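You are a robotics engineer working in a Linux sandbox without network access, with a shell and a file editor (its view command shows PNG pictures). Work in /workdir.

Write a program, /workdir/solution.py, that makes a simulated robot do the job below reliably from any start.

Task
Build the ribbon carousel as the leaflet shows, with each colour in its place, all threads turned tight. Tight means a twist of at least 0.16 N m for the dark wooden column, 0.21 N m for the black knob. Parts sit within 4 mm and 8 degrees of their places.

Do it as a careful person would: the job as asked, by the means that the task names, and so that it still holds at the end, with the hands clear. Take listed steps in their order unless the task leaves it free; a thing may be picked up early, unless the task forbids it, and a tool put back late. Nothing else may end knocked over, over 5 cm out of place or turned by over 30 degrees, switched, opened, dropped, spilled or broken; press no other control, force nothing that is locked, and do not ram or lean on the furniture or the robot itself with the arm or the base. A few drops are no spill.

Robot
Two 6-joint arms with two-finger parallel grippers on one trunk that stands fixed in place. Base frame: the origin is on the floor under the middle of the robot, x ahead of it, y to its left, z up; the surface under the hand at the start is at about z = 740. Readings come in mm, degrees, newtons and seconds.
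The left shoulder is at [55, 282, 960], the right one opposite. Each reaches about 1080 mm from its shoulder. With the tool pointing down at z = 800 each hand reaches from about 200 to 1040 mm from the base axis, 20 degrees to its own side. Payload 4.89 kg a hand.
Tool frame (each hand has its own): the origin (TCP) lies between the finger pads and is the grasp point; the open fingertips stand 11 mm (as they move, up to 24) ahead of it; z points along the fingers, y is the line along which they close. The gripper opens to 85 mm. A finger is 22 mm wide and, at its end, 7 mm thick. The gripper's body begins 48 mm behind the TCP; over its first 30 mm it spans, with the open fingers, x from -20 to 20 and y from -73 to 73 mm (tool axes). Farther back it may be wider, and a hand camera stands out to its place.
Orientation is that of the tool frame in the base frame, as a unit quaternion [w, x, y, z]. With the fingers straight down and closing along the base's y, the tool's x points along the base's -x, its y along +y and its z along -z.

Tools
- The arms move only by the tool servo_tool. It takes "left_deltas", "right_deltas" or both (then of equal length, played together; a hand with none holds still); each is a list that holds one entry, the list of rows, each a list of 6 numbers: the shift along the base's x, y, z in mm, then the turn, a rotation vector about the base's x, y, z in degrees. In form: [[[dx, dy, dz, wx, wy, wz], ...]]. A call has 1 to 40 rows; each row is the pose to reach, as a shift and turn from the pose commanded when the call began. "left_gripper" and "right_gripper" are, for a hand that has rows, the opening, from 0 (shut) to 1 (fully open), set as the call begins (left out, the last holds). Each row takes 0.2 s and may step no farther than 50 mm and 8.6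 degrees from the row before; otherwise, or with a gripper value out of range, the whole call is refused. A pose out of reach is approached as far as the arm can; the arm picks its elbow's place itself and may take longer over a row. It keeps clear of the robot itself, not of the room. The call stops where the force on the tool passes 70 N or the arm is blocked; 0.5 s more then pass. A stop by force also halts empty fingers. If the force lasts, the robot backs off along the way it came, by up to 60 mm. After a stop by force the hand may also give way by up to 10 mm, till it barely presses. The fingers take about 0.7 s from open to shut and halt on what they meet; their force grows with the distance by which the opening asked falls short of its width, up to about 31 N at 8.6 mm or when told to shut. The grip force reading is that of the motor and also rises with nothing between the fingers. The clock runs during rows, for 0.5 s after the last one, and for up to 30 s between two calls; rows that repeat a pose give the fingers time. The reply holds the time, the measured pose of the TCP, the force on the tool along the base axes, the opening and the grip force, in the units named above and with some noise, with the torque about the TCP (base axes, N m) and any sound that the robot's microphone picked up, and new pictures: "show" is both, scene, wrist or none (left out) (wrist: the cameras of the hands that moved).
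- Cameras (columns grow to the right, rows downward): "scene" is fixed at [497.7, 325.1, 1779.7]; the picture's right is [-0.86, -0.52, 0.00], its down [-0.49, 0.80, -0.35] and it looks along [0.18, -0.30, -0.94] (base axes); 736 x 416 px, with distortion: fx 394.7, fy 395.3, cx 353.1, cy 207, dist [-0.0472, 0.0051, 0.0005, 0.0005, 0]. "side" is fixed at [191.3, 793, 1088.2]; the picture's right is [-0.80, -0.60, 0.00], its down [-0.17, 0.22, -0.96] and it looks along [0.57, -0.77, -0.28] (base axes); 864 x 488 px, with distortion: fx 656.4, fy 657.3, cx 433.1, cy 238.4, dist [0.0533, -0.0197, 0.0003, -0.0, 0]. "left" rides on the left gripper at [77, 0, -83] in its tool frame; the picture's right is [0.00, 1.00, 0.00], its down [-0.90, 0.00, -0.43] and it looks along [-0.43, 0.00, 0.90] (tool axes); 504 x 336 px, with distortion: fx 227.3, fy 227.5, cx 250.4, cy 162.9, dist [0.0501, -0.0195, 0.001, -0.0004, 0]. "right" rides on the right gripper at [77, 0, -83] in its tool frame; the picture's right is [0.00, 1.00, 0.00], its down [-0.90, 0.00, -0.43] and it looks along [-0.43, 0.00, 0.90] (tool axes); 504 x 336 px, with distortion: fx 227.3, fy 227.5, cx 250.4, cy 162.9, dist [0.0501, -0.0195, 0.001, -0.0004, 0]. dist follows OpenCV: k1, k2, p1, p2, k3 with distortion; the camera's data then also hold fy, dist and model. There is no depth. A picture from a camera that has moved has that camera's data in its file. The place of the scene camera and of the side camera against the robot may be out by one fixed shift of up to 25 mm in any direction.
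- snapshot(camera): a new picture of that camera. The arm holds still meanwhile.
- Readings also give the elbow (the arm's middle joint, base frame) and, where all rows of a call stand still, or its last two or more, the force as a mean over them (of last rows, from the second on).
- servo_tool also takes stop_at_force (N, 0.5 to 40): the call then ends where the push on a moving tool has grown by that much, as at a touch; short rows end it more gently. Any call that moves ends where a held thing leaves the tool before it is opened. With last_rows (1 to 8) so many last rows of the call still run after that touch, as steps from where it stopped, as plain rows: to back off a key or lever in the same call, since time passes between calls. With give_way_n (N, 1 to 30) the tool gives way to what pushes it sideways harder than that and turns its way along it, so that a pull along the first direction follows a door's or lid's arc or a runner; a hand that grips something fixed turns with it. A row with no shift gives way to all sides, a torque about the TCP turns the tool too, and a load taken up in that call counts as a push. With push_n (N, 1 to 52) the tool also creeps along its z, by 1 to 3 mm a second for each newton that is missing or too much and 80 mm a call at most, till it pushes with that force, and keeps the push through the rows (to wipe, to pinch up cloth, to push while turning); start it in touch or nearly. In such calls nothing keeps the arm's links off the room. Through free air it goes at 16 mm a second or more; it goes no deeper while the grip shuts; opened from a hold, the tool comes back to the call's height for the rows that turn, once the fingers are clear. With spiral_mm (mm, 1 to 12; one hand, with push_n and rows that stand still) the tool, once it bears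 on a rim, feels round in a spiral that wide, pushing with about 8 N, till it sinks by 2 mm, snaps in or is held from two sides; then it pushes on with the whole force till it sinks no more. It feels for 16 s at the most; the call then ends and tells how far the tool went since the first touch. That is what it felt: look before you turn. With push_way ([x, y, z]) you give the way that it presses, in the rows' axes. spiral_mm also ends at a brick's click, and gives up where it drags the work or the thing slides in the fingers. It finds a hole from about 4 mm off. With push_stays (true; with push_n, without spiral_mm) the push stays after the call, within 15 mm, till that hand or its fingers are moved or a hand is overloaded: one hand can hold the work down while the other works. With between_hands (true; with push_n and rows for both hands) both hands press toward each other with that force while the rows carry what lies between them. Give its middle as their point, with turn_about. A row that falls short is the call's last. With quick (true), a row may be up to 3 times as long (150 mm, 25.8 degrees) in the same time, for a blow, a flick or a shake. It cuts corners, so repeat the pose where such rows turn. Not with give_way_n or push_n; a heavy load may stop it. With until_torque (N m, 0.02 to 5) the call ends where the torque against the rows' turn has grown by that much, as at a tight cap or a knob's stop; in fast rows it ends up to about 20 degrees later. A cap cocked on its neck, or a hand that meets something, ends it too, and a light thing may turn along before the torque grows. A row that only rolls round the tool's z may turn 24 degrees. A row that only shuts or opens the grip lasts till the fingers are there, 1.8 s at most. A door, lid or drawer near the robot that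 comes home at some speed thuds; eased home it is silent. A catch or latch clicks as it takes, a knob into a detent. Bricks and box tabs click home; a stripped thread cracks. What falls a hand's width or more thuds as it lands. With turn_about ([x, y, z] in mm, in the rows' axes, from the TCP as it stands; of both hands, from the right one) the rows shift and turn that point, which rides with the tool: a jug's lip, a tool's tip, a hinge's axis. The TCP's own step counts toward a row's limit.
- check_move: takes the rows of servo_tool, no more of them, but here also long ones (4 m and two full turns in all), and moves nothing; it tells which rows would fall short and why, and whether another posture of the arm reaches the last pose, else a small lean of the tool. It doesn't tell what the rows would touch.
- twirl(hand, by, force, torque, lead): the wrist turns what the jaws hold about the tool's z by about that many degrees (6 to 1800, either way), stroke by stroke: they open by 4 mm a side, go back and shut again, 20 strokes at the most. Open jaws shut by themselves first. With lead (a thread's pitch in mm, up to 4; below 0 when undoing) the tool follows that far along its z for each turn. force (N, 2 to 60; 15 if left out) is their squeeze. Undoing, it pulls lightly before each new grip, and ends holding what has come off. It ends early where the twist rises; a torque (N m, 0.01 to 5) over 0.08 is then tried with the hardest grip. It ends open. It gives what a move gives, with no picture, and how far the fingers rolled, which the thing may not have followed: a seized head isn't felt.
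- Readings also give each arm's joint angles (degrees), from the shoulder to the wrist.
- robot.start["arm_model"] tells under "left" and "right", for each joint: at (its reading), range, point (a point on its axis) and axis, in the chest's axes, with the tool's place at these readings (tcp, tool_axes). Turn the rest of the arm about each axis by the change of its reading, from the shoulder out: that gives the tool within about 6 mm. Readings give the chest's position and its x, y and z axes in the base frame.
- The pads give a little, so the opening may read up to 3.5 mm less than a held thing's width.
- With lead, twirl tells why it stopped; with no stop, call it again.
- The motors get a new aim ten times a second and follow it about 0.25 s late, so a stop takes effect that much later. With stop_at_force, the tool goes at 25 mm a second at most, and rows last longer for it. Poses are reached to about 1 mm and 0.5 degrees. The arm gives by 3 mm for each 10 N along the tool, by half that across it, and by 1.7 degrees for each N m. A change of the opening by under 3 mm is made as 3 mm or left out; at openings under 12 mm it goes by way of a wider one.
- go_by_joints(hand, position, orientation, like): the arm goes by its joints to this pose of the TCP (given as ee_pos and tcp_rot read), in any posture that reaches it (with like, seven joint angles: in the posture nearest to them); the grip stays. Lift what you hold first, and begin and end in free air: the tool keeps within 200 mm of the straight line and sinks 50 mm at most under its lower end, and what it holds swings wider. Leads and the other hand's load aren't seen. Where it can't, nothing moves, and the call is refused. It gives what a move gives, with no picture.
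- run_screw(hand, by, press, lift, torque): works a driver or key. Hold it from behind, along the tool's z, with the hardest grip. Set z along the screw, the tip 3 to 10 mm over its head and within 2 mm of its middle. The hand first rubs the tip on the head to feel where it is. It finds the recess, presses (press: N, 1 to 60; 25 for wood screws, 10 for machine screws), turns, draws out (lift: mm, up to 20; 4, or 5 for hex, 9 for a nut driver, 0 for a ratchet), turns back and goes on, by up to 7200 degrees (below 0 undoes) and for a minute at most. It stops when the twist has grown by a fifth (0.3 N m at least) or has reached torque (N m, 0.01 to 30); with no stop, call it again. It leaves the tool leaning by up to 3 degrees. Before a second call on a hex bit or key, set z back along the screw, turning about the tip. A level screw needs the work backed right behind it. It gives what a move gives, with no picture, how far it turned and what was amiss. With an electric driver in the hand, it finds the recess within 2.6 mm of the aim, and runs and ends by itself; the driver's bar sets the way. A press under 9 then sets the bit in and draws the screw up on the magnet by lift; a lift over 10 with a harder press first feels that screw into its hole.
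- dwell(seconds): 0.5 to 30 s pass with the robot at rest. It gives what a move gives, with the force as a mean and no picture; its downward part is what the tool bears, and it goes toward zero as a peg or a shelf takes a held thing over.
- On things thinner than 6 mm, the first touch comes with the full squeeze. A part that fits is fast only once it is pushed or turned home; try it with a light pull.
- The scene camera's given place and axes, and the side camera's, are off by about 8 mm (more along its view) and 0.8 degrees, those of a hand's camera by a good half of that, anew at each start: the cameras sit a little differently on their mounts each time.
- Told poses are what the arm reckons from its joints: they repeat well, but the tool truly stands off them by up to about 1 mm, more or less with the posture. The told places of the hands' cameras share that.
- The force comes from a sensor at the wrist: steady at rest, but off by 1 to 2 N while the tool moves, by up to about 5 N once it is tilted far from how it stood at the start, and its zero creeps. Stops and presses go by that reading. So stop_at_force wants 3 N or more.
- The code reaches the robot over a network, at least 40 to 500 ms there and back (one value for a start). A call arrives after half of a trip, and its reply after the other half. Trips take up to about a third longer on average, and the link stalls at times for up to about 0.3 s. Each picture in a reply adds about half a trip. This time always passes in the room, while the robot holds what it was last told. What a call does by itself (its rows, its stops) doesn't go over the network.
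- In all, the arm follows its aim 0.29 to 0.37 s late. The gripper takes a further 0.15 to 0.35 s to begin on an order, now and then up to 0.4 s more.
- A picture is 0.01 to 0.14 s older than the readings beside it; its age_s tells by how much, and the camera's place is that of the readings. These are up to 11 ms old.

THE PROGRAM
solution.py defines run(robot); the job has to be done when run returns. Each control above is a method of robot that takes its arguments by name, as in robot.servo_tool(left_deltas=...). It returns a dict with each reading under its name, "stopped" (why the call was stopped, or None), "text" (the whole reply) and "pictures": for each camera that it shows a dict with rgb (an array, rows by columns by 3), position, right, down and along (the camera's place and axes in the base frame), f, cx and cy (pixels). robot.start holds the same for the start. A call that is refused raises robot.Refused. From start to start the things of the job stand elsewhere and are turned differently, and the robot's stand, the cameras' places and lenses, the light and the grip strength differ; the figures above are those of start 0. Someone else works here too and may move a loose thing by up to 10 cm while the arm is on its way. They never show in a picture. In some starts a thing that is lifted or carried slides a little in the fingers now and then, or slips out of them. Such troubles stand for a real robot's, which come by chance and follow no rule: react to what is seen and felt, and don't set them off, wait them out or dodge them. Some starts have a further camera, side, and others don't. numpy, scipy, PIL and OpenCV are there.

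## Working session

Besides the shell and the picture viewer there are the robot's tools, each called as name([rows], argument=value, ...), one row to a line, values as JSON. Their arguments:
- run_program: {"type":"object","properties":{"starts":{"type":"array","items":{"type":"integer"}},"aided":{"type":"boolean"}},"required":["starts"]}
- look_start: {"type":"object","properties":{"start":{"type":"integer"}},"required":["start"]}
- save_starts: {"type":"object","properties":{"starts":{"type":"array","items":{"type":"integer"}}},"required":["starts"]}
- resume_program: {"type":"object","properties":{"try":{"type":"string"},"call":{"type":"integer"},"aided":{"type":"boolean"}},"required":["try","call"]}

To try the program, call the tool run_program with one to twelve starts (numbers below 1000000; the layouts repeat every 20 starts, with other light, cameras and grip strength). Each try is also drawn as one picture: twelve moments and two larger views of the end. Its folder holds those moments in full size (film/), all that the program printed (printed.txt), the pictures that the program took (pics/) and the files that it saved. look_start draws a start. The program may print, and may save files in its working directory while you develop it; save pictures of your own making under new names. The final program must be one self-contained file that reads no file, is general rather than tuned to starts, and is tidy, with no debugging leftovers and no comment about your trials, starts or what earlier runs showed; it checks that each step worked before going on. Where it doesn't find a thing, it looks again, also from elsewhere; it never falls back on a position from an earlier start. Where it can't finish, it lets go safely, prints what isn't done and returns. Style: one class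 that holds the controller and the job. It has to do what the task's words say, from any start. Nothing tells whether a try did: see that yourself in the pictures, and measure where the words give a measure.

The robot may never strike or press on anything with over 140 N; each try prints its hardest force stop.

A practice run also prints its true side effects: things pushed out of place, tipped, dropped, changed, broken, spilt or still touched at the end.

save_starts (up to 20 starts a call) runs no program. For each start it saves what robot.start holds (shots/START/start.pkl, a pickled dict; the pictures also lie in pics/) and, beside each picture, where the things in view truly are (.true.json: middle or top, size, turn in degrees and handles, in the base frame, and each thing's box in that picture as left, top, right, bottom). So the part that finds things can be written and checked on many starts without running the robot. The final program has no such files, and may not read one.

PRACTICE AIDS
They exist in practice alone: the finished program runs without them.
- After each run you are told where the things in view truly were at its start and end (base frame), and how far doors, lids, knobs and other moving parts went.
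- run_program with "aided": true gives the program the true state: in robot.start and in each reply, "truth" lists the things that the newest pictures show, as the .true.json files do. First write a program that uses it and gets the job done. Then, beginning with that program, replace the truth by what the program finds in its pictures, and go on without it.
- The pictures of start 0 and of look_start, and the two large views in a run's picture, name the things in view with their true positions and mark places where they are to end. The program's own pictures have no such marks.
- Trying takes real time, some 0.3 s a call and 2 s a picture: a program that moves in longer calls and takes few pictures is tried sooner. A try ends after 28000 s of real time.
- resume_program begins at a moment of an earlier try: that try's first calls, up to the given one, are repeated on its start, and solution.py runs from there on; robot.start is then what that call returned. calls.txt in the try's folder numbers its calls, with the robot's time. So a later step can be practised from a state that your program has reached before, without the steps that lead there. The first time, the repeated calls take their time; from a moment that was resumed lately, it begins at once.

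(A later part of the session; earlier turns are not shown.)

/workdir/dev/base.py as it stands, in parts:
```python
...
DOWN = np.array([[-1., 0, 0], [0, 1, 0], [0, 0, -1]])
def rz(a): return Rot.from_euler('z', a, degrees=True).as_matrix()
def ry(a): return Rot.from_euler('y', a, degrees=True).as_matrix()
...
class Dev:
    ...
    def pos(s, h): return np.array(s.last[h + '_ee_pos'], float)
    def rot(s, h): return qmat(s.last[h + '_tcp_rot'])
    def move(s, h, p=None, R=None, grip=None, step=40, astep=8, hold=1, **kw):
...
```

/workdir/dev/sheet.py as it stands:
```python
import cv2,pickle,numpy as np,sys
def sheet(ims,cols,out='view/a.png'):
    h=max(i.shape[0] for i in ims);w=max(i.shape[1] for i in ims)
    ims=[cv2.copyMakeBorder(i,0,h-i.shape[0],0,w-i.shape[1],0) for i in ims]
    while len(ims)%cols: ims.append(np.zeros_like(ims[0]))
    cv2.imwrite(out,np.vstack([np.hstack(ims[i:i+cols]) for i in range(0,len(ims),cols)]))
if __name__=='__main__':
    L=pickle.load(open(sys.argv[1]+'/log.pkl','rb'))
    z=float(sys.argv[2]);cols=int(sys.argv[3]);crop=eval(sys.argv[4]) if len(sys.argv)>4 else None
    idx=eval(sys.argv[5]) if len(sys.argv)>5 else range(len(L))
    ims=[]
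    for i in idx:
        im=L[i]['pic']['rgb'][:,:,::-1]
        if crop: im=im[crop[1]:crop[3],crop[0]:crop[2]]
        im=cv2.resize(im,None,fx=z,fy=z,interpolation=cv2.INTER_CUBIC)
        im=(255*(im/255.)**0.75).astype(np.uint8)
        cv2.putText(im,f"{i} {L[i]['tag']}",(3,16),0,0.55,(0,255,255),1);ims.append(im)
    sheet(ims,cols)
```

```bash
cd /workdir
python3 - <<'E'
import pickle,cv2,numpy as np,sys
sys.path.insert(0,'dev')
from sheet import sheet
ims=[]
for s in (21,23,26,27,29,31):
    L=pickle.load(open(f'runs/009_start{s}/log.pkl','rb'))
    for i in (0,2,4): ims.append(L[i]['pic']['rgb'][:,:,::-1])
    ims.append([l for l in L if 'knob' in l['tag']][0]['pic']['rgb'][:,:,::-1])
sheet(ims,4)
from scipy.spatial.transform import Rotation as Rot
for s in range(0,20,4):
    d=pickle.load(open(f'shots/{s}/start.pkl','rb'))
    for h in ('left','right'):
        p=d['pictures'][h];q=d[h+'_tcp_rot'];R=Rot.from_quat([*q[1:],q[0]]).as_matrix()
        print(s,h,(R.T@(p['position']-d[h+'_ee_pos'])).round(1),(R.T@p['along']).round(3),p['f'],p['fy'],p['cx'],p['cy'],p['dist'],p['rgb'].shape)
E
```

```text
0 left [ 75.5  -0.6 -83.3] [-0.43  -0.     0.903] 227.3 227.5 250.4 162.9 [ 0.0501 -0.0195  0.001  -0.0004  0.    ] (336, 504, 3)
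0 right [ 76.2  -0.4 -82.6] [-0.431  0.     0.902] 227.3 227.5 250.4 162.9 [ 0.0501 -0.0195  0.001  -0.0004  0.    ] (336, 504, 3)
4 left [ 75.9  -0.3 -83.4] [-0.432 -0.002  0.902] 227.3 227.5 250.4 162.9 [ 0.0501 -0.0195  0.001  -0.0004  0.    ] (336, 504, 3)
4 right [ 75.9  -0.4 -82.7] [-0.431 -0.002  0.902] 227.3 227.5 250.4 162.9 [ 0.0501 -0.0195  0.001  -0.0004  0.    ] (336, 504, 3)
8 left [ 76.1  -1.8 -83.1] [-0.43  -0.     0.903] 227.3 227.5 250.4 162.9 [ 0.0501 -0.0195  0.001  -0.0004  0.    ] (336, 504, 3)
8 right [ 76.4  -1.  -82.9] [-0.429 -0.001  0.903] 227.3 227.5 250.4 162.9 [ 0.0501 -0.0195  0.001  -0.0004  0.    ] (336, 504, 3)
12 left [ 75.4  -0.2 -83.4] [-0.429  0.001  0.903] 227.3 227.5 250.4 162.9 [ 0.0501 -0.0195  0.001  -0.0004  0.    ] (336, 504, 3)
12 right [ 75.8  -0.3 -82.3] [-0.431  0.001  0.902] 227.3 227.5 250.4 162.9 [ 0.0501 -0.0195  0.001  -0.0004  0.    ] (336, 504, 3)
16 left [ 77.9  -0.8 -83.2] [-0.432 -0.001  0.902] 227.3 227.5 250.4 162.9 [ 0.0501 -0.0195  0.001  -0.0004  0.    ] (336, 504, 3)
16 right [ 77.6  -0.7 -82.3] [-0.43   0.     0.903] 227.3 227.5 250.4 162.9 [ 0.0501 -0.0195  0.001  -0.0004  0.    ] (336, 504, 3)
```

View /workdir/view/a.png

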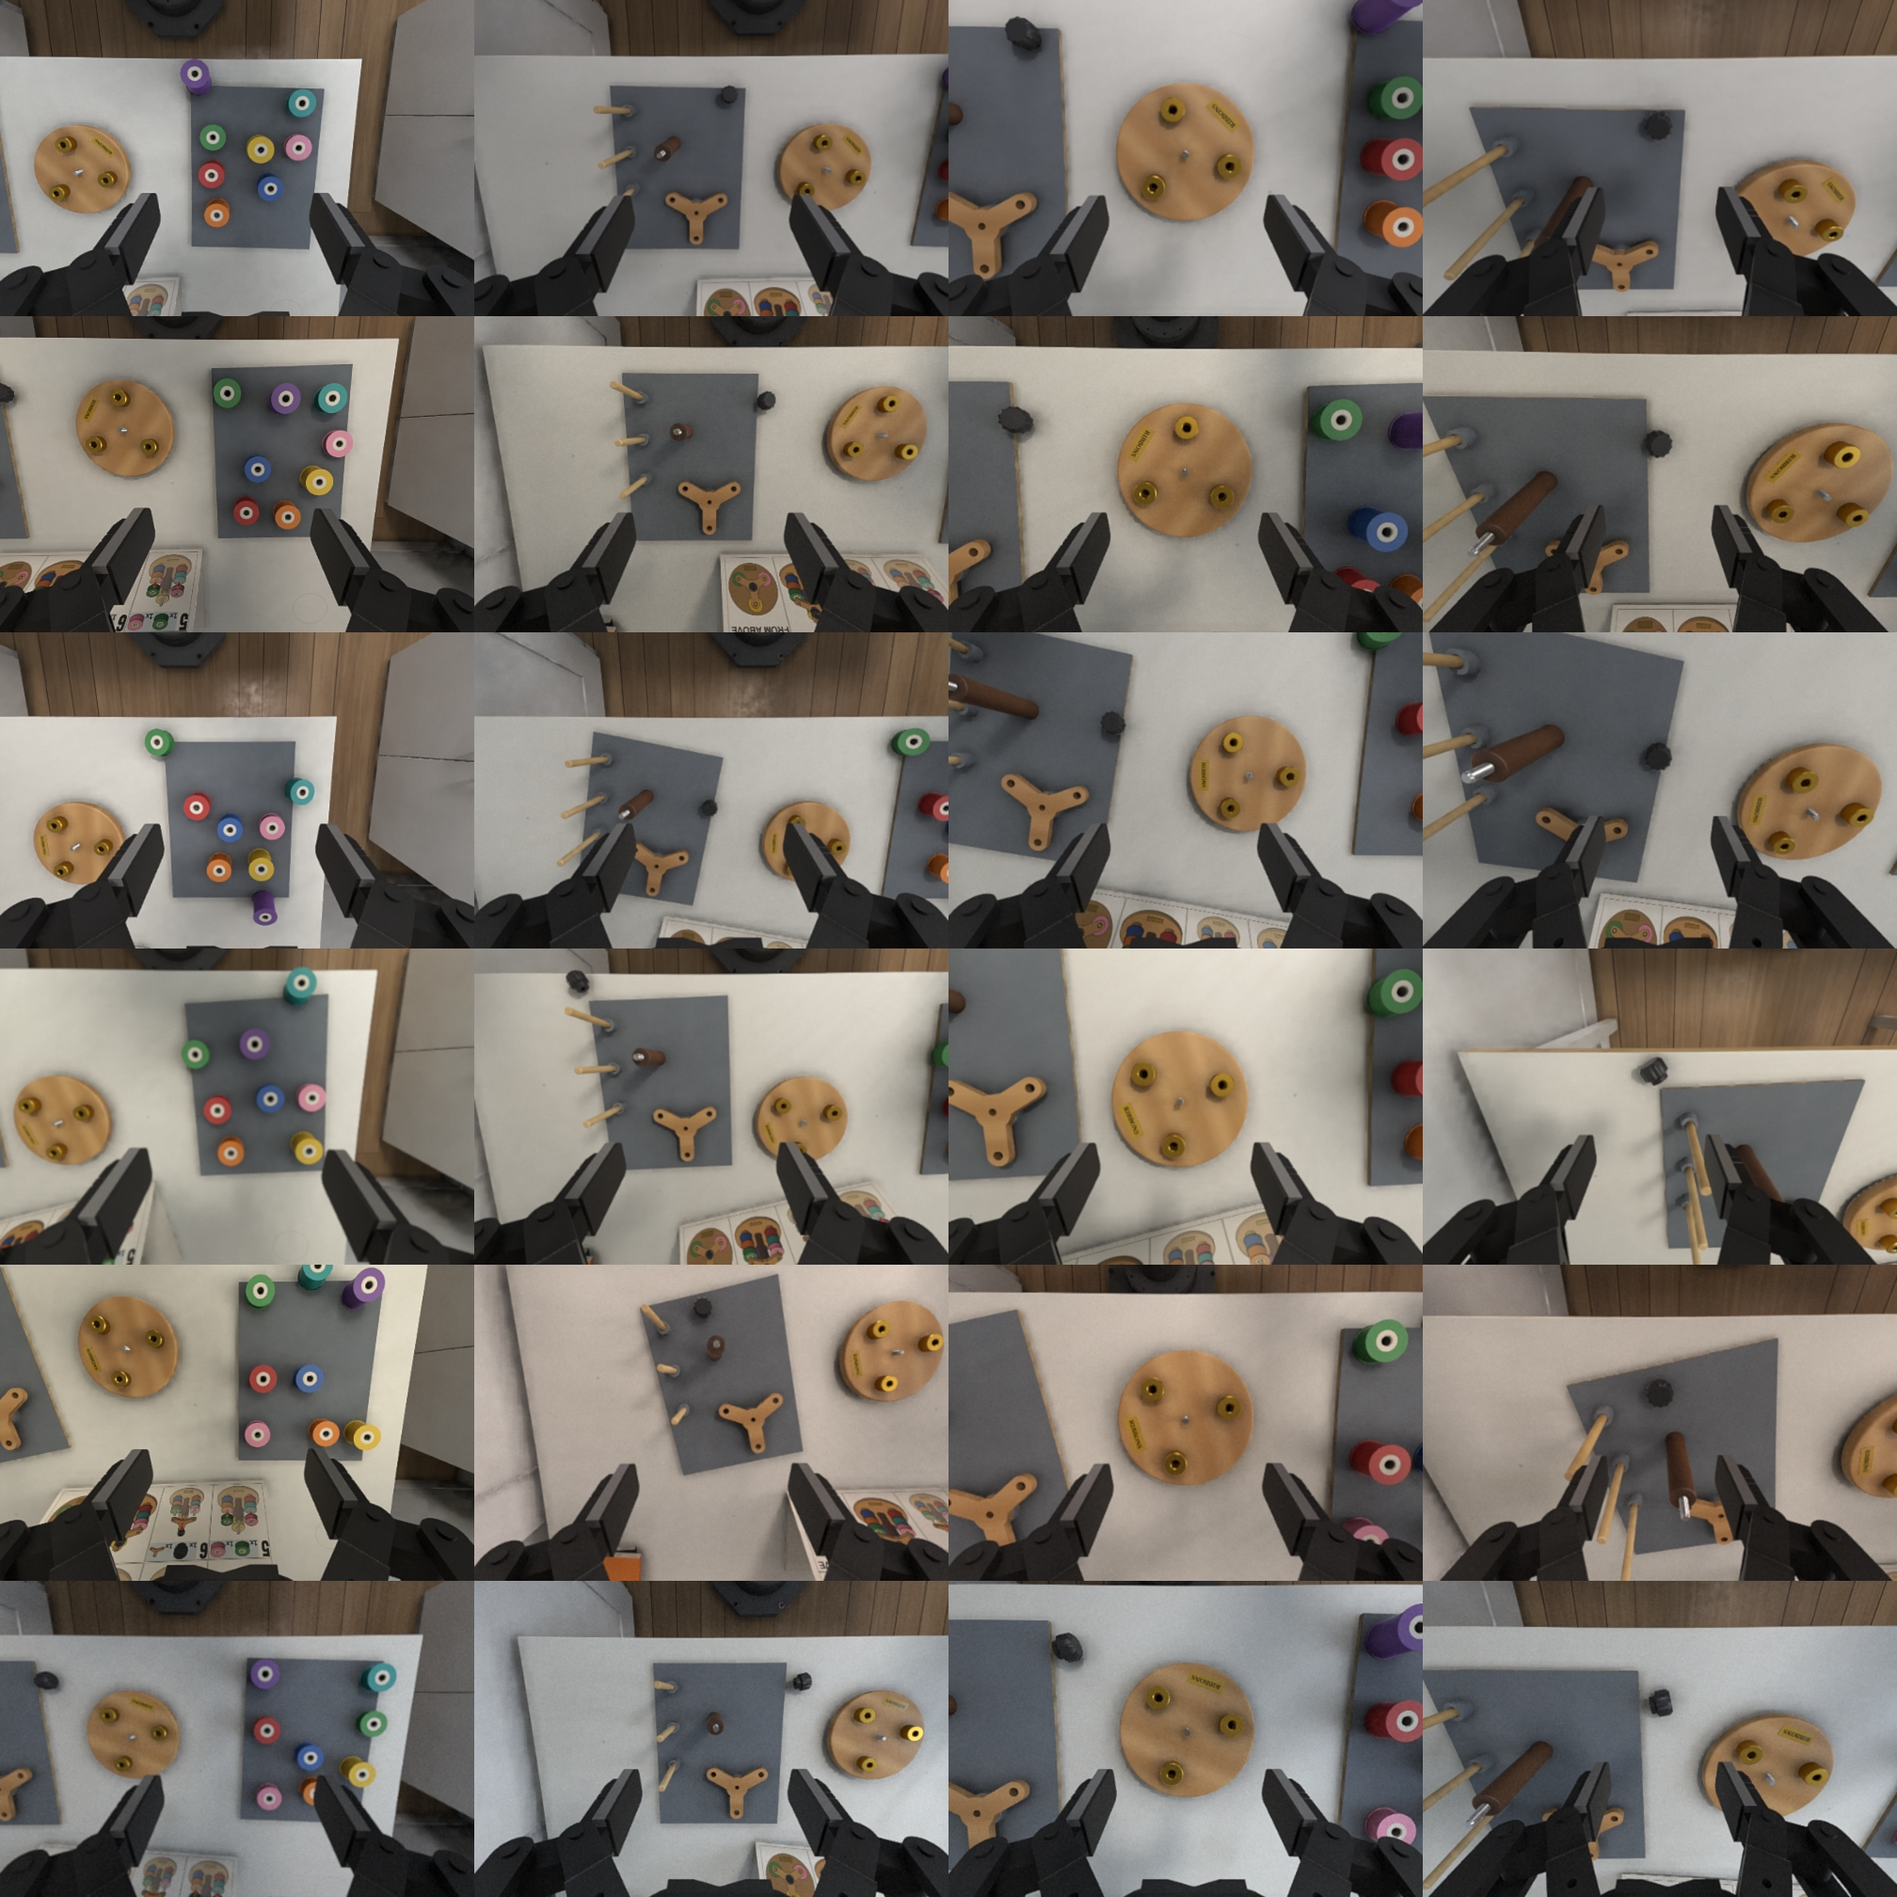

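```bash
cd /workdir; python3 - <<'E'
import pickle,cv2,numpy as np,json,glob
for s in (20,21):
    L=pickle.load(open(f'runs/009_start{s}/log.pkl','rb'))
    print(L[0]['reply'].keys(), L[0]['pic'].keys())
    print(open(f'runs/009_start{s}/printed.txt').read()[:300])
# compare with commanded poses
import sys; sys.path.insert(0,'dev')
from base import *
L=pickle.load(open(f'runs/009_start20/log.pkl','rb'))
for l in L[:4]:
    p=l['pic'];R=np.array([p['right'],p['down'],p['along']]).T
    print(p['position'],p['along'],p['age_s'])
for x,y in ((650,280),(820,380),(650,-230),(820,-300)): print(np.array([x,y,1060])+ry(15)@DOWN@[77,0,-83])
E
cat > dev/e8.py <<'E'
def run(robot):
    d = Dev(robot)
    for h, s in (('left', 1), ('right', -1)):
        for p, R in (([650, s*280, 1000], DOWN), ([650, s*280, 1000], rz(90) @ DOWN), ([650, s*280, 1000], DOWN), ([650, s*280, 1000], rz(-90) @ DOWN), ([550, s*180, 1000], ry(25) @ DOWN), ([750, s*180, 1050], ry(-25) @ DOWN)):
            r = d.move(h, p, R, show='wrist', hold=2)
            pic = r['pictures'][h]; Rt = d.rot(h); Rc = np.array([pic['right'], pic['down'], pic['along']]).T
            print(h, (d.pos(h) - p).round(1), Rot.from_matrix(Rt @ R.T).as_rotvec(degrees=True).round(2), (Rt.T @ (pic['position'] - d.pos(h))).round(1), (Rt.T @ pic['along']).round(4), r[h + '_joint angles'])
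    print(list(r))
    print(robot.check_move(right_deltas=[[[0, 0, 0, 0, 0, 170], [0,0,0,0,0,200]]]))
    print(robot.check_move(right_deltas=[[[500, 0, 0, 0, 0, 0]]]))
E
cat dev/base.py dev/e8.py > solution.py
```

```text
dict_keys(['stopped', 'text', 'taken', 'truth']) dict_keys(['position', 'right', 'down', 'along', 'f', 'cx', 'cy', 'fy', 'dist', 'model', 'age_s', 'rgb'])

dict_keys(['stopped', 'text', 'taken', 'truth']) dict_keys(['position', 'right', 'down', 'along', 'f', 'cx', 'cy', 'fy', 'dist', 'model', 'age_s', 'rgb'])

[ 598.   280.4 1160. ] [ 0.1847 -0.0011 -0.9827] 0.034
[ 769.4  381.2 1160.6] [ 0.1845 -0.0013 -0.9829] 0.051
[ 598.  -230.5 1159.4] [ 0.1842  0.     -0.9828] 0.036
[ 768.1 -298.9 1159. ] [ 1.843e-01  1.000e-04 -9.829e-01] 0.031
[ 597.10569212  280.         1160.10091005]
[ 767.10569212  380.         1160.10091005]
[ 597.10569212 -230.         1160.10091005]
[ 767.10569212 -300.         1160.10091005]
```

run_program(starts=[4])

```text
start 4: the program ran to its end; ended at 41 s after 14 calls; force stops 0; side effects: none; picture: runs/010_start4/film.png
truly, at the start (base frame, mm): carousel foot middle [651.0, 14.0, 758.0], turned 34.0 degrees; wooden spindle middle [587.0, -342.0, 807.0], turned -91.0 degrees; wooden spindle middle [662.0, -343.0, 807.0], turned -91.0 degrees; wooden spindle middle [737.0, -344.0, 807.0], turned -91.0 degrees; purple ribbon spool middle [623.0, 272.0, 767.0], turned -22.0 degrees; yellow ribbon spool middle [807.0, 422.0, 765.0], turned -13.0 degrees; red ribbon spool middle [701.0, 289.0, 761.0], turned -88.0 degrees; teal ribbon spool middle [574.0, 481.0, 760.0], turned 72.0 degrees; pink ribbon spool middle [657.0, 462.0, 756.0], turned 137.0 degrees; blue ribbon spool middle [698.0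, 371.0, 761.0], turned -88.0 degrees; orange ribbon spool middle [769.0, 349.0, 760.0], turned -179.0 degrees; green ribbon spool middle [529.0, 312.0, 755.0], turned 98.0 degrees; three-armed cover middle [798.0, -220.0, 760.0], turned -91.0 degrees; dark wooden column middle [649.0, -262.0, 808.0], turned -91.0 degrees; black knob middle [798.0, -321.0, 758.0], turned 129.0 degrees; carousel parts board middle [709.0, -253.0, 751.0], turned -91.0 degrees
truly, at the end (base frame, mm): carousel foot middle [651.0, 14.0, 758.0], turned 34.0 degrees; wooden spindle middle [587.0, -342.0, 807.0], turned -91.0 degrees; wooden spindle middle [662.0, -343.0, 807.0], turned -91.0 degrees; wooden spindle middle [737.0, -344.0, 807.0], turned -91.0 degrees; purple ribbon spool middle [623.0, 272.0, 767.0], turned -22.0 degrees; yellow ribbon spool middle [807.0, 422.0, 765.0], turned -13.0 degrees; red ribbon spool middle [701.0, 289.0, 761.0], turned -88.0 degrees; teal ribbon spool middle [574.0, 481.0, 760.0], turned 72.0 degrees; pink ribbon spool middle [657.0, 462.0, 756.0], turned 137.0 degrees; blue ribbon spool middle [698.0, 371.0, 761.0], turned -88.0 degrees; orange ribbon spool middle [769.0, 349.0, 760.0], turned -179.0 degrees; green ribbon spool middle [529.0, 312.0, 755.0], turned 98.0 degrees; three-armed cover middle [798.0, -220.0, 760.0], turned -91.0 degrees; dark wooden column middle [649.0, -262.0, 808.0], turned -91.0 degrees; black knob middle [798.0, -321.0, 758.0], turned 129.0 degrees; carousel parts board middle [709.0, -253.0, 751.0], turned -91.0 degrees
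17  0.9019] [0.6, 16.5, 0.0, 92.3, 108.8, 90.0, 0.8]
left [-0.2 -0.1 -0.2] [-0.08  0.08 -0.  ] [ 76.5   1.2 -83. ] [-4.309e-01  9.000e-04  9.024e-01] [0.6, 16.4, 0.0, 92.3, 108.6, 89.9, -89.4]
left [-0.5  0.2  0. ] [-0.11  0.18  0.02] [ 76.   -0.4 -83.7] [-4.316e-01  2.000e-04  9.021e-01] [9.9, 21.2, 0.0, 82.8, 79.2, 85.8, 8.9]
left [-0.1 -0.1  0.4] [ 0.11 -0.18  0.02] [ 75.5  -0.5 -82.6] [-0.4311 -0.0018  0.9023] [10.1, 21.9, 0.0, 87.0, 133.7, 94.4, 9.1]
right [ 0.5 -0.1 -0.4] [ 0.    0.   -0.11] [ 75.9  -0.3 -82.8] [-4.313e-01 -7.000e-04  9.022e-01] [0.6, 16.5, 0.0, 92.2, 108.7, 90.0, 0.6]
right [-0.5  0.3  0.8] [0.   0.16 0.08] [ 77.4  -1.  -82.4] [-0.43   -0.0026  0.9029] [0.6, 16.4, 0.0, 92.2, 108.5, 90.0, -89.6]
right [-0.2  0.1 -0.2] [0.   0.   0.23] [ 76.2  -0.4 -82.5] [-4.322e-01 -9.000e-04  9.018e-01] [0.6, 16.4, 0.0, 92.4, 108.8, 90.0, 0.3]
right [-0.1  0.1  0. ] [-0.08  0.08 -0.  ] [ 76.5   0.8 -82.4] [-4.311e-01  2.000e-04  9.023e-01] [0.6, 16.5, 0.0, 92.2, 108.6, 90.1, 90.7]
right [ 0.6 -0.2 -0.4] [0.14 0.07 0.09] [ 75.7  -0.5 -83.3] [-4.309e-01 -6.000e-04  9.024e-01] [9.9, 21.3, 0.0, 82.7, 79.3, 85.7, 8.8]
right [-0.2  0.2  0.4] [-0.04  0.04 -0.36] [ 76.2  -0.4 -82.3] [-0.4317 -0.0017  0.902 ] [10.1, 21.9, 0.0, 86.8, 133.3, 94.5, 9.5]
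['stopped', 'text', 'time_s', 'left_ee_pos', 'left_tcp_rot', 'left_force', 'left_mean force', 'left_wrist_torque', 'left_opening', 'left_finger_force', 'left_joint angles', 'left_elbow', 'right_ee_pos', 'right_tcp_rot', 'right_force', 'right_mean force', 'right_wrist_torque', 'right_opening', 'right_finger_force', 'right_joint angles', 'right_elbow', "right joints allow a turn about the tool's z of", 'chest position', 'chest axes', 'pictures']
{'stopped': None, 'text': 'right hand would fall short: row 2 (row 2: joint 6 at its end (1 is at the shoulder); short by 2.0 mm and 17.0 degrees; another posture of the arm reaches the last pose)', 'right hand would fall short': 'row 2 (row 2: joint 6 at its end (1 is at the shoulder); short by 2.0 mm and 17.0 degrees; another posture of the arm reaches the last pose)', 'pictures': {}}
{'stopped': None, 'text': 'right hand would fall short: row 1 (row 1: joint 3 at its end (1 is at the shoulder); short by 248.0 mm and 0.0 degrees; no clear posture reaches the last pose from here)', 'right hand would fall short': 'row 1 (row 1: joint 3 at its end (1 is at the shoulder); short by 248.0 mm and 0.0 degrees; no clear posture reaches the last pose from here)', 'pictures': {}}
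```

```bash
cd /workdir; cat runs/010_start4/printed.txt
```

```text
left [-0.2  0.5  0.2] [0. 0. 0.] [ 75.6  -0.5 -83.2] [-0.4317 -0.0014  0.902 ] [0.5, 16.3, 0.0, 92.3, 108.7, 90.0, 0.5]
left [-0.2  0.3  0.2] [ 0.    0.16 -0.08] [ 77.5  -1.  -83. ] [-0.4297 -0.0037  0.9029] [0.6, 16.4, 0.0, 92.3, 108.6, 90.0, 90.4]
left [ 0.5 -0.6 -0.2] [0.   0.   0.23] [ 75.9  -0.4 -83. ] [-0.432  -0.0017  0.9019] [0.6, 16.5, 0.0, 92.3, 108.8, 90.0, 0.8]
left [-0.2 -0.1 -0.2] [-0.08  0.08 -0.  ] [ 76.5   1.2 -83. ] [-4.309e-01  9.000e-04  9.024e-01] [0.6, 16.4, 0.0, 92.3, 108.6, 89.9, -89.4]
left [-0.5  0.2  0. ] [-0.11  0.18  0.02] [ 76.   -0.4 -83.7] [-4.316e-01  2.000e-04  9.021e-01] [9.9, 21.2, 0.0, 82.8, 79.2, 85.8, 8.9]
left [-0.1 -0.1  0.4] [ 0.11 -0.18  0.02] [ 75.5  -0.5 -82.6] [-0.4311 -0.0018  0.9023] [10.1, 21.9, 0.0, 87.0, 133.7, 94.4, 9.1]
right [ 0.5 -0.1 -0.4] [ 0.    0.   -0.11] [ 75.9  -0.3 -82.8] [-4.313e-01 -7.000e-04  9.022e-01] [0.6, 16.5, 0.0, 92.2, 108.7, 90.0, 0.6]
right [-0.5  0.3  0.8] [0.   0.16 0.08] [ 77.4  -1.  -82.4] [-0.43   -0.0026  0.9029] [0.6, 16.4, 0.0, 92.2, 108.5, 90.0, -89.6]
right [-0.2  0.1 -0.2] [0.   0.   0.23] [ 76.2  -0.4 -82.5] [-4.322e-01 -9.000e-04  9.018e-01] [0.6, 16.4, 0.0, 92.4, 108.8, 90.0, 0.3]
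right [-0.1  0.1  0. ] [-0.08  0.08 -0.  ] [ 76.5   0.8 -82.4] [-4.311e-01  2.000e-04  9.023e-01] [0.6, 16.5, 0.0, 92.2, 108.6, 90.1, 90.7]
right [ 0.6 -0.2 -0.4] [0.14 0.07 0.09] [ 75.7  -0.5 -83.3] [-4.309e-01 -6.000e-04  9.024e-01] [9.9, 21.3, 0.0, 82.7, 79.3, 85.7, 8.8]
right [-0.2  0.2  0.4] [-0.04  0.04 -0.36] [ 76.2  -0.4 -82.3] [-0.4317 -0.0017  0.902 ] [10.1, 21.9, 0.0, 86.8, 133.3, 94.5, 9.5]
['stopped', 'text', 'time_s', 'left_ee_pos', 'left_tcp_rot', 'left_force', 'left_mean force', 'left_wrist_torque', 'left_opening', 'left_finger_force', 'left_joint angles', 'left_elbow', 'right_ee_pos', 'right_tcp_rot', 'right_force', 'right_mean force', 'right_wrist_torque', 'right_opening', 'right_finger_force', 'right_joint angles', 'right_elbow', "right joints allow a turn about the tool's z of", 'chest position', 'chest axes', 'pictures']
{'stopped': None, 'text': 'right hand would fall short: row 2 (row 2: joint 6 at its end (1 is at the shoulder); short by 2.0 mm and 17.0 degrees; another posture of the arm reaches the last pose)', 'right hand would fall short': 'row 2 (row 2: joint 6 at its end (1 is at the shoulder); short by 2.0 mm and 17.0 degrees; another posture of the arm reaches the last pose)', 'pictures': {}}
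{'stopped': None, 'text': 'right hand would fall short: row 1 (row 1: joint 3 at its end (1 is at the shoulder); short by 248.0 mm and 0.0 degrees; no clear posture reaches the last pose from here)', 'right hand would fall short': 'row 1 (row 1: joint 3 at its end (1 is at the shoulder); short by 248.0 mm and 0.0 degrees; no clear posture reaches the last pose from here)', 'pictures': {}}
```

```bash
cd /workdir; cat > dev/data.py <<'E'
"""Loads the 009 dataset as raw views with a told TCP."""
import pickle, numpy as np, sys
sys.path.insert(0,'/workdir/dev')
from base import DOWN, rz, ry
MOUNT=np.array([[0,-0.9024,-0.4309],[1,0,0],[0,-0.4309,0.9024]])
def load(s):
    L=pickle.load(open(f'/workdir/runs/009_start{s}/log.pkl','rb'))
    T={}
    for l in L:
        for t in l['reply']['truth']:
            T[t['name'] if t['name']!='wooden spindle' else ('spindle',t['centre'][0])]=t
    foot=np.array(T['carousel foot']['centre'])+[0,0,8]
    cmd=[np.array([x,y,1060.])+ry(15)@DOWN@[77,0,-83] for x,y in ((650,280),(820,380),(650,-230),(820,-300))]
    e=[l['pic']['position']-c for l,c in zip(L,cmd)]
    cal=[l for l in L if l['tag']=='calib']
    for l,(yaw,pitch,dist) in zip(cal,((0,-20,260),(-90,-5,220),(0,10,230),(90,-5,220),(30,-25,180))*2):
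        R=rz(yaw)@ry(-pitch)@DOWN
        e.append(l['pic']['position']-(foot-R@np.array([-0.43,0,0.9028])*dist))
    e=np.mean(e,0)
    seen=set()
    for l in L:
        p=l['pic'];Rc=np.array([p['right'],p['down'],p['along']]).T
        u,_,vt=np.linalg.svd(Rc@MOUNT.T);l['R']=u@vt
        l['tcp']=p['position']-e-l['R']@[77,0,-83]
        l['opening']=85 if l['tag'] in('survey','calib') else 64
    return L,T,e
E
python3 - <<'E'
import sys;sys.path.insert(0,'/workdir/dev')
from data import *
import cv2
from sheet import sheet
for s in range(20,32): print(s,load(s)[2].round(2))
# gripper outline check
L,T,e=load(21)
ims=[]
for run,idx in (('008_start0',[10]),('005_start0',[3])):
    M=pickle.load(open(f'/workdir/runs/{run}/log.pkl','rb'))
    for i in idx:
        im=M[i]['pic']['rgb'][:,:,::-1]; ims.append((255*(cv2.resize(im[100:,130:380],None,fx=3,fy=3,interpolation=cv2.INTER_CUBIC)/255.)**0.6).astype(np.uint8))
im=cv2.imread('/workdir/shots/6/pics/000_side.png'); ims.append((255*(cv2.resize(im,None,fx=.87,fy=.87)/255.)**0.6).astype(np.uint8))
im=cv2.imread('/workdir/shots/15/pics/000_side.png')[:240,200:450]; ims.append((255*(cv2.resize(im,None,fx=3,fy=3,interpolation=cv2.INTER_CUBIC)/255.)**0.6).astype(np.uint8))
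sheet(ims,2,'/workdir/view/a.png')
E
```

```text
20 [ 0.86 -2.72  0.82]
21 [ 0.13  0.83 -0.1 ]
22 [ 0.98  0.6  -0.06]
23 [-0.74 -1.03 -0.17]
24 [ 0.02  1.26 -0.13]
25 [ 0.48 -1.72 -0.08]
26 [-2.46  1.02  8.13]
27 [-0.57 -0.89 -0.12]
28 [ -0.81 -20.1    7.2 ]
29 [ 1.16  0.43 -0.18]
30 [0.98 5.   1.17]
31 [ 0.58 -0.98  0.12]
```

View /workdir/view/a.png

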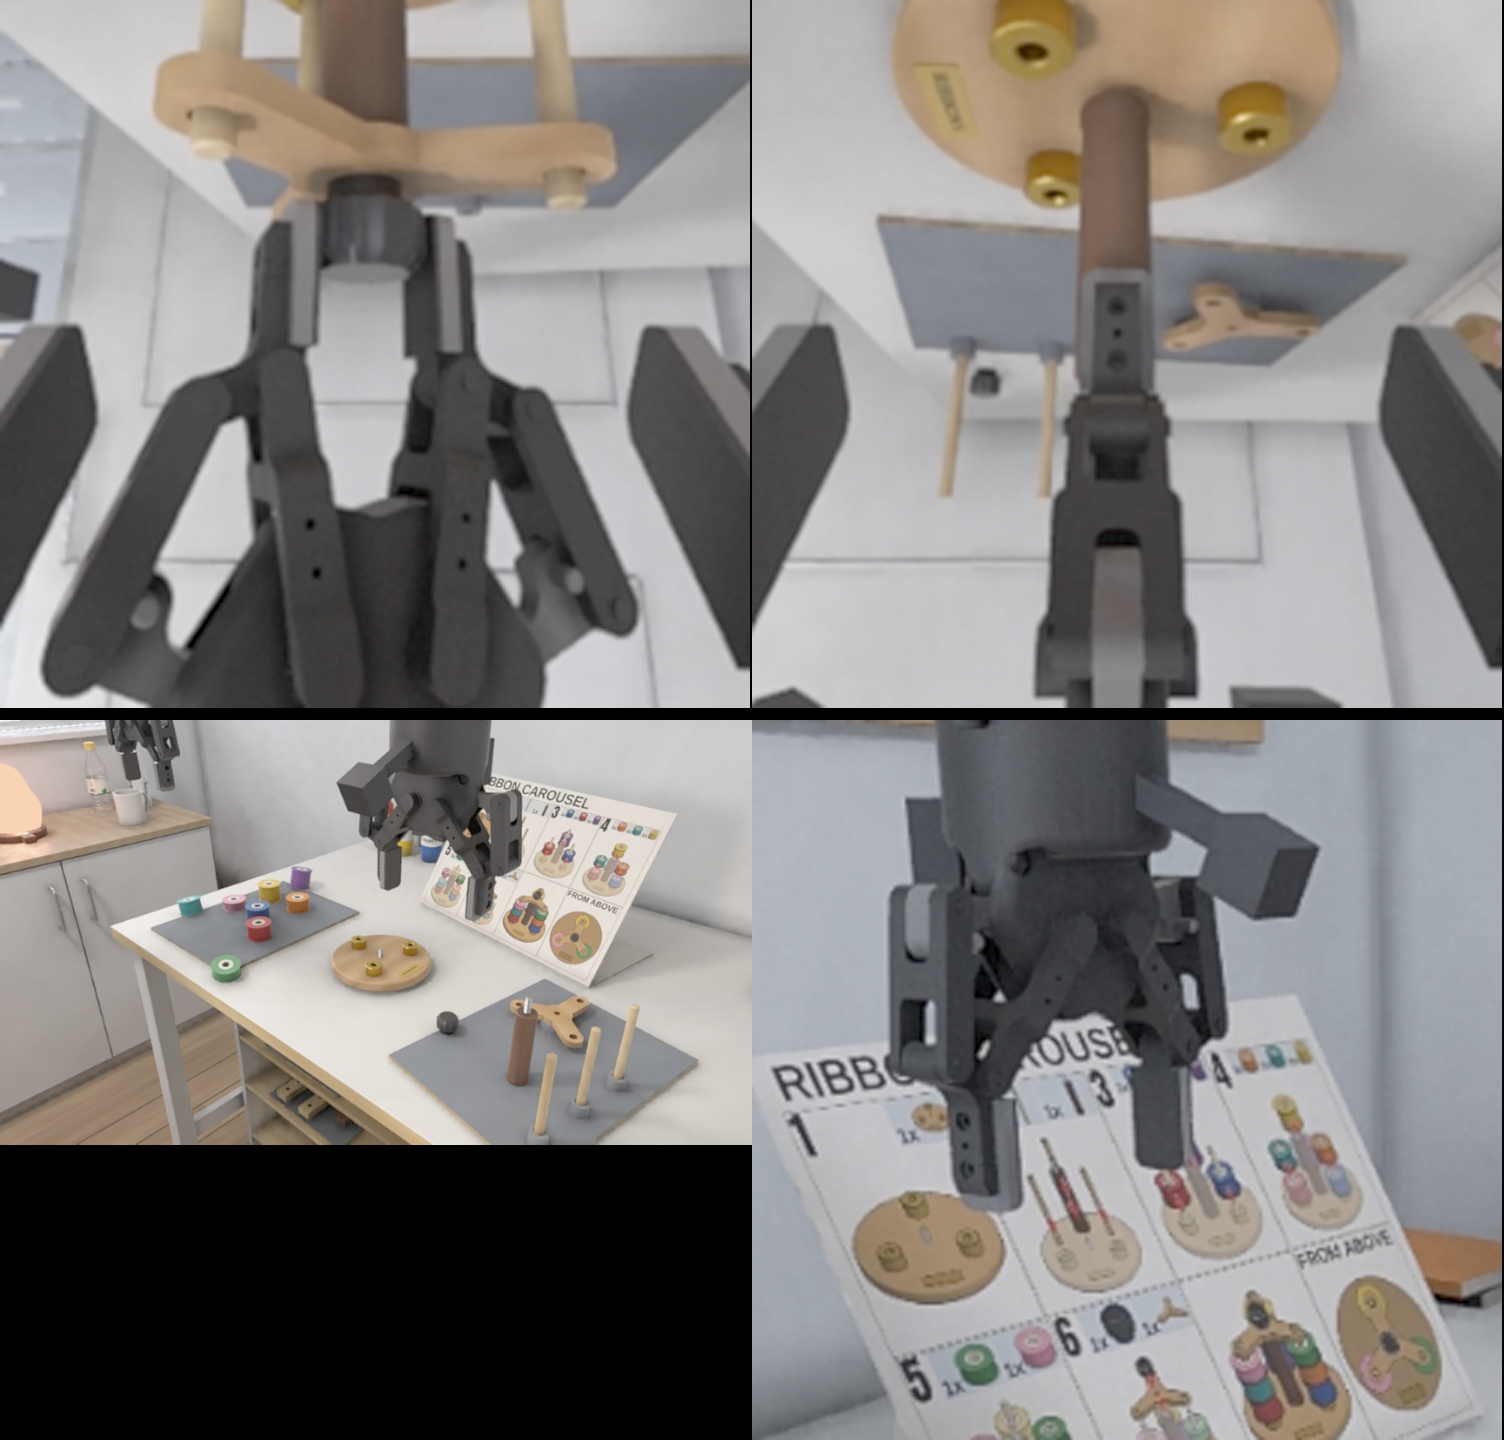

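```bash
cd /workdir; sed -i 's/e=np.mean(e,0)/ok=[np.linalg.norm(x-np.median(e,0))<2 for x in e]; bad=[i for i,k in enumerate(ok) if not k]; e=np.mean(np.array(e)[ok],0); T["bad"]=bad/' dev/data.py
cat > dev/geo.py <<'E'
from types import SimpleNamespace as Record

import cv2
import numpy as np
from scipy.optimize import least_squares
from scipy.spatial.transform import Rotation

UP = np.array([0.0, 0.0, 1.0])
DOWN = np.diag([-1.0, 1.0, -1.0])
CAMERA_PLACE = np.array([77.0, 0.0, -83.0])
CAMERA_AXES = np.array([[0.0, -0.9024, -0.4309], [1.0, 0.0, 0.0], [0.0, -0.4309, 0.9024]])


def unit(v):
    v = np.asarray(v, float)
    return v / (np.linalg.norm(v, axis=-1, keepdims=True) + 1e-12)


def turn(vector):
    return Rotation.from_rotvec(vector, degrees=True).as_matrix()


def turn_vector(rot):
    return Rotation.from_matrix(rot).as_rotvec(degrees=True)


def heading(angle):
    a = np.radians(angle)
    return np.stack([np.cos(a), np.sin(a), np.zeros_like(a)], -1)


def bearing(v):
    return float(np.degrees(np.arctan2(v[1], v[0])))


def wrap(angle, period=360.0):
    return (angle + period / 2) % period - period / 2


def angle_between(a, b):
    return float(np.degrees(np.arccos(np.clip(unit(a) @ unit(b), -1, 1))))


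def swing(a, b):
    """The shortest rotation that takes direction a to direction b."""
    axis = np.cross(a, b)
    if np.linalg.norm(axis) < 1e-9:
        axis = np.cross(a, [0.3, 0.5, 0.8])
    return turn(unit(axis) * angle_between(a, b))


def pose(place=(0, 0, 0), rot=None):
    m = np.eye(4)
    m[:3, 3] = place
    if rot is not None:
        m[:3, :3] = rot
    return m


def apply(m, points):
    return np.asarray(points) @ m[:3, :3].T + m[:3, 3]


def inverse(m):
    return pose(-m[:3, :3].T @ m[:3, 3], m[:3, :3].T)


def shifted(m, shift):
    return pose(m[:3, 3] + shift, m[:3, :3])


def fingertip(opening):
    """How far the fingertips stand ahead of the TCP."""
    return np.sqrt(57.15 ** 2 - (opening / 2 - 5.2) ** 2) - 32.3


def gripper_boxes(opening):
    """The hand as boxes (low corner, high corner) in the tool frame."""
    tip, half = fingertip(opening), opening / 2
    wide = 62 + 0.14 * opening
    sides = [((-11, half, tip - 38), (11, half + 7, tip)),
             ((-8, half + 7, tip - 45), (8, half + 14, tip - 3)),
             ((-19, max(half - 3, 3), -48), (19, half + 33, tip - 41)),
             ((-20, 0, -100), (20, wide, -48))]
    boxes = sides + [((a[0], -b[1], a[2]), (b[0], -a[1], b[2])) for a, b in sides]
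    return np.array(boxes + [((-38, -42, -260), (38, 42, -78))], float)


def behind_boxes(points, eye, boxes):
    way = eye - points
    way[np.abs(way) < 1e-9] = 1e-9
    a = (boxes[None, :, 0] - points[:, None]) / way[:, None]
    b = (boxes[None, :, 1] - points[:, None]) / way[:, None]
    enter, leave = np.minimum(a, b).max(2), np.maximum(a, b).min(2)
    return ((leave > np.maximum(enter, 0.004)) & (enter < 1)).any(1)


def behind_cylinders(points, eye, cylinders):
    """Cylinders are rows of x, y, radius, bottom, top, upright in the points' frame."""
    c = np.asarray(cylinders, float)[None]
    way = (eye - points)[:, None]
    off = points[:, None, :2] - c[..., :2]
    a = (way[..., :2] ** 2).sum(2) + 1e-9
    b = (off * way[..., :2]).sum(2)
    disc = b ** 2 - a * ((off ** 2).sum(2) - c[..., 2] ** 2)
    root = np.sqrt(np.maximum(disc, 0))
    rise = np.where(np.abs(way[..., 2]) < 1e-9, 1e-9, way[..., 2])
    low, high = (c[..., 3] - points[:, 2:]) / rise, (c[..., 4] - points[:, 2:]) / rise
    enter = np.maximum((-b - root) / a, np.minimum(low, high))
    leave = np.minimum((-b + root) / a, np.maximum(low, high))
    return ((disc > 0) & (leave > np.maximum(enter, 0)) & (enter < 1)).any(1)


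def project(view, points, camera=None):
    camera = view.camera if camera is None else camera
    local = (np.asarray(points) - camera[:3, 3]) @ camera[:3, :3]
    depth = np.maximum(local[..., 2], 1e-3)
    x, y = local[..., 0] / depth, local[..., 1] / depth
    r2 = np.minimum(x * x + y * y, 2.2)
    k1, k2, p1, p2, k3 = view.dist
    gain = 1 + r2 * (k1 + r2 * (k2 + r2 * k3))
    xd = x * gain + 2 * p1 * x * y + p2 * (r2 + 2 * x * x)
    yd = y * gain + 2 * p2 * x * y + p1 * (r2 + 2 * y * y)
    return np.stack([xd, yd], -1) * view.focal + view.centre


def in_picture(view, pixels, margin=2):
    size = np.array(view.rgb.shape[1::-1])
    return ((pixels >= margin) & (pixels <= size - 1 - margin)).all(-1)


def sample(image, pixels):
    flat = np.clip(pixels.reshape(-1, 2), -10, 5000).astype(np.float32)
    count = len(flat)
    flat = np.vstack([flat, np.zeros((-count % 512 or 512, 2), np.float32)]).reshape(-1, 512, 2)
    values = cv2.remap(image, flat, None, cv2.INTER_LINEAR, borderMode=cv2.BORDER_REPLICATE)
    return values.reshape(-1, *image.shape[2:])[:count].reshape(*pixels.shape[:-1], *image.shape[2:])
E
cat > dev/t1.py <<'E'
import sys;sys.path.insert(0,'/workdir/dev')
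from data import *
from geo import *
from sheet import sheet
def mk(l):
    p=l['pic'];tool=pose(l['tcp'],l['R'])
    return Record(rgb=p['rgb'],focal=np.array([p['f'],p['fy']]),centre=np.array([p['cx'],p['cy']]),dist=p['dist'],tool=tool,camera=tool@pose(CAMERA_PLACE,CAMERA_AXES),opening=l['opening'])
if __name__=='__main__':
    for s in range(20,32): L,T,e=load(s);print(s,e.round(2),T['bad'])
    ims=[]
    for s,i in ((21,0),(23,9),(26,0),(31,10)):
        L,T,e=load(s);v=mk(L[i]);im=cv2.resize(v.rgb[:,:,::-1],None,fx=1.5,fy=1.5)
        im=(255*(im/255.)**0.6).astype(np.uint8)
        for lo,hi in gripper_boxes(v.opening)[:-1]:
            c=np.array([[x,y,z] for x in (lo[0],hi[0]) for y in (lo[1],hi[1]) for z in (max(lo[2],-60),hi[2])])
            uv=project(v,apply(v.tool,c))*1.5
            cv2.polylines(im,[cv2.convexHull(uv.astype(np.int32))],True,(0,0,255),1)
        ims.append(im)
    sheet(ims,2,'/workdir/view/a.png')
E
python3 dev/t1.py
```

```text
20 [ 1.47  0.45 -0.12] [4, 8]
21 [ 0.16  0.88 -0.23] [10]
22 [ 0.98  0.6  -0.06] []
23 [-0.74 -1.03 -0.17] []
24 [ 0.02  1.26 -0.13] []
25 [ 0.74 -1.27 -0.12] [8]
26 [-1.2  -0.51 -0.18] [4, 8, 9, 13]
27 [-0.57 -0.89 -0.12] []
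28 [-1.05  0.44  0.14] [4, 8]
29 [ 1.16  0.43 -0.18] []
30 [ 0.62  0.94 -0.  ] [9]
31 [ 1.09  0.38 -0.24] [8]
```

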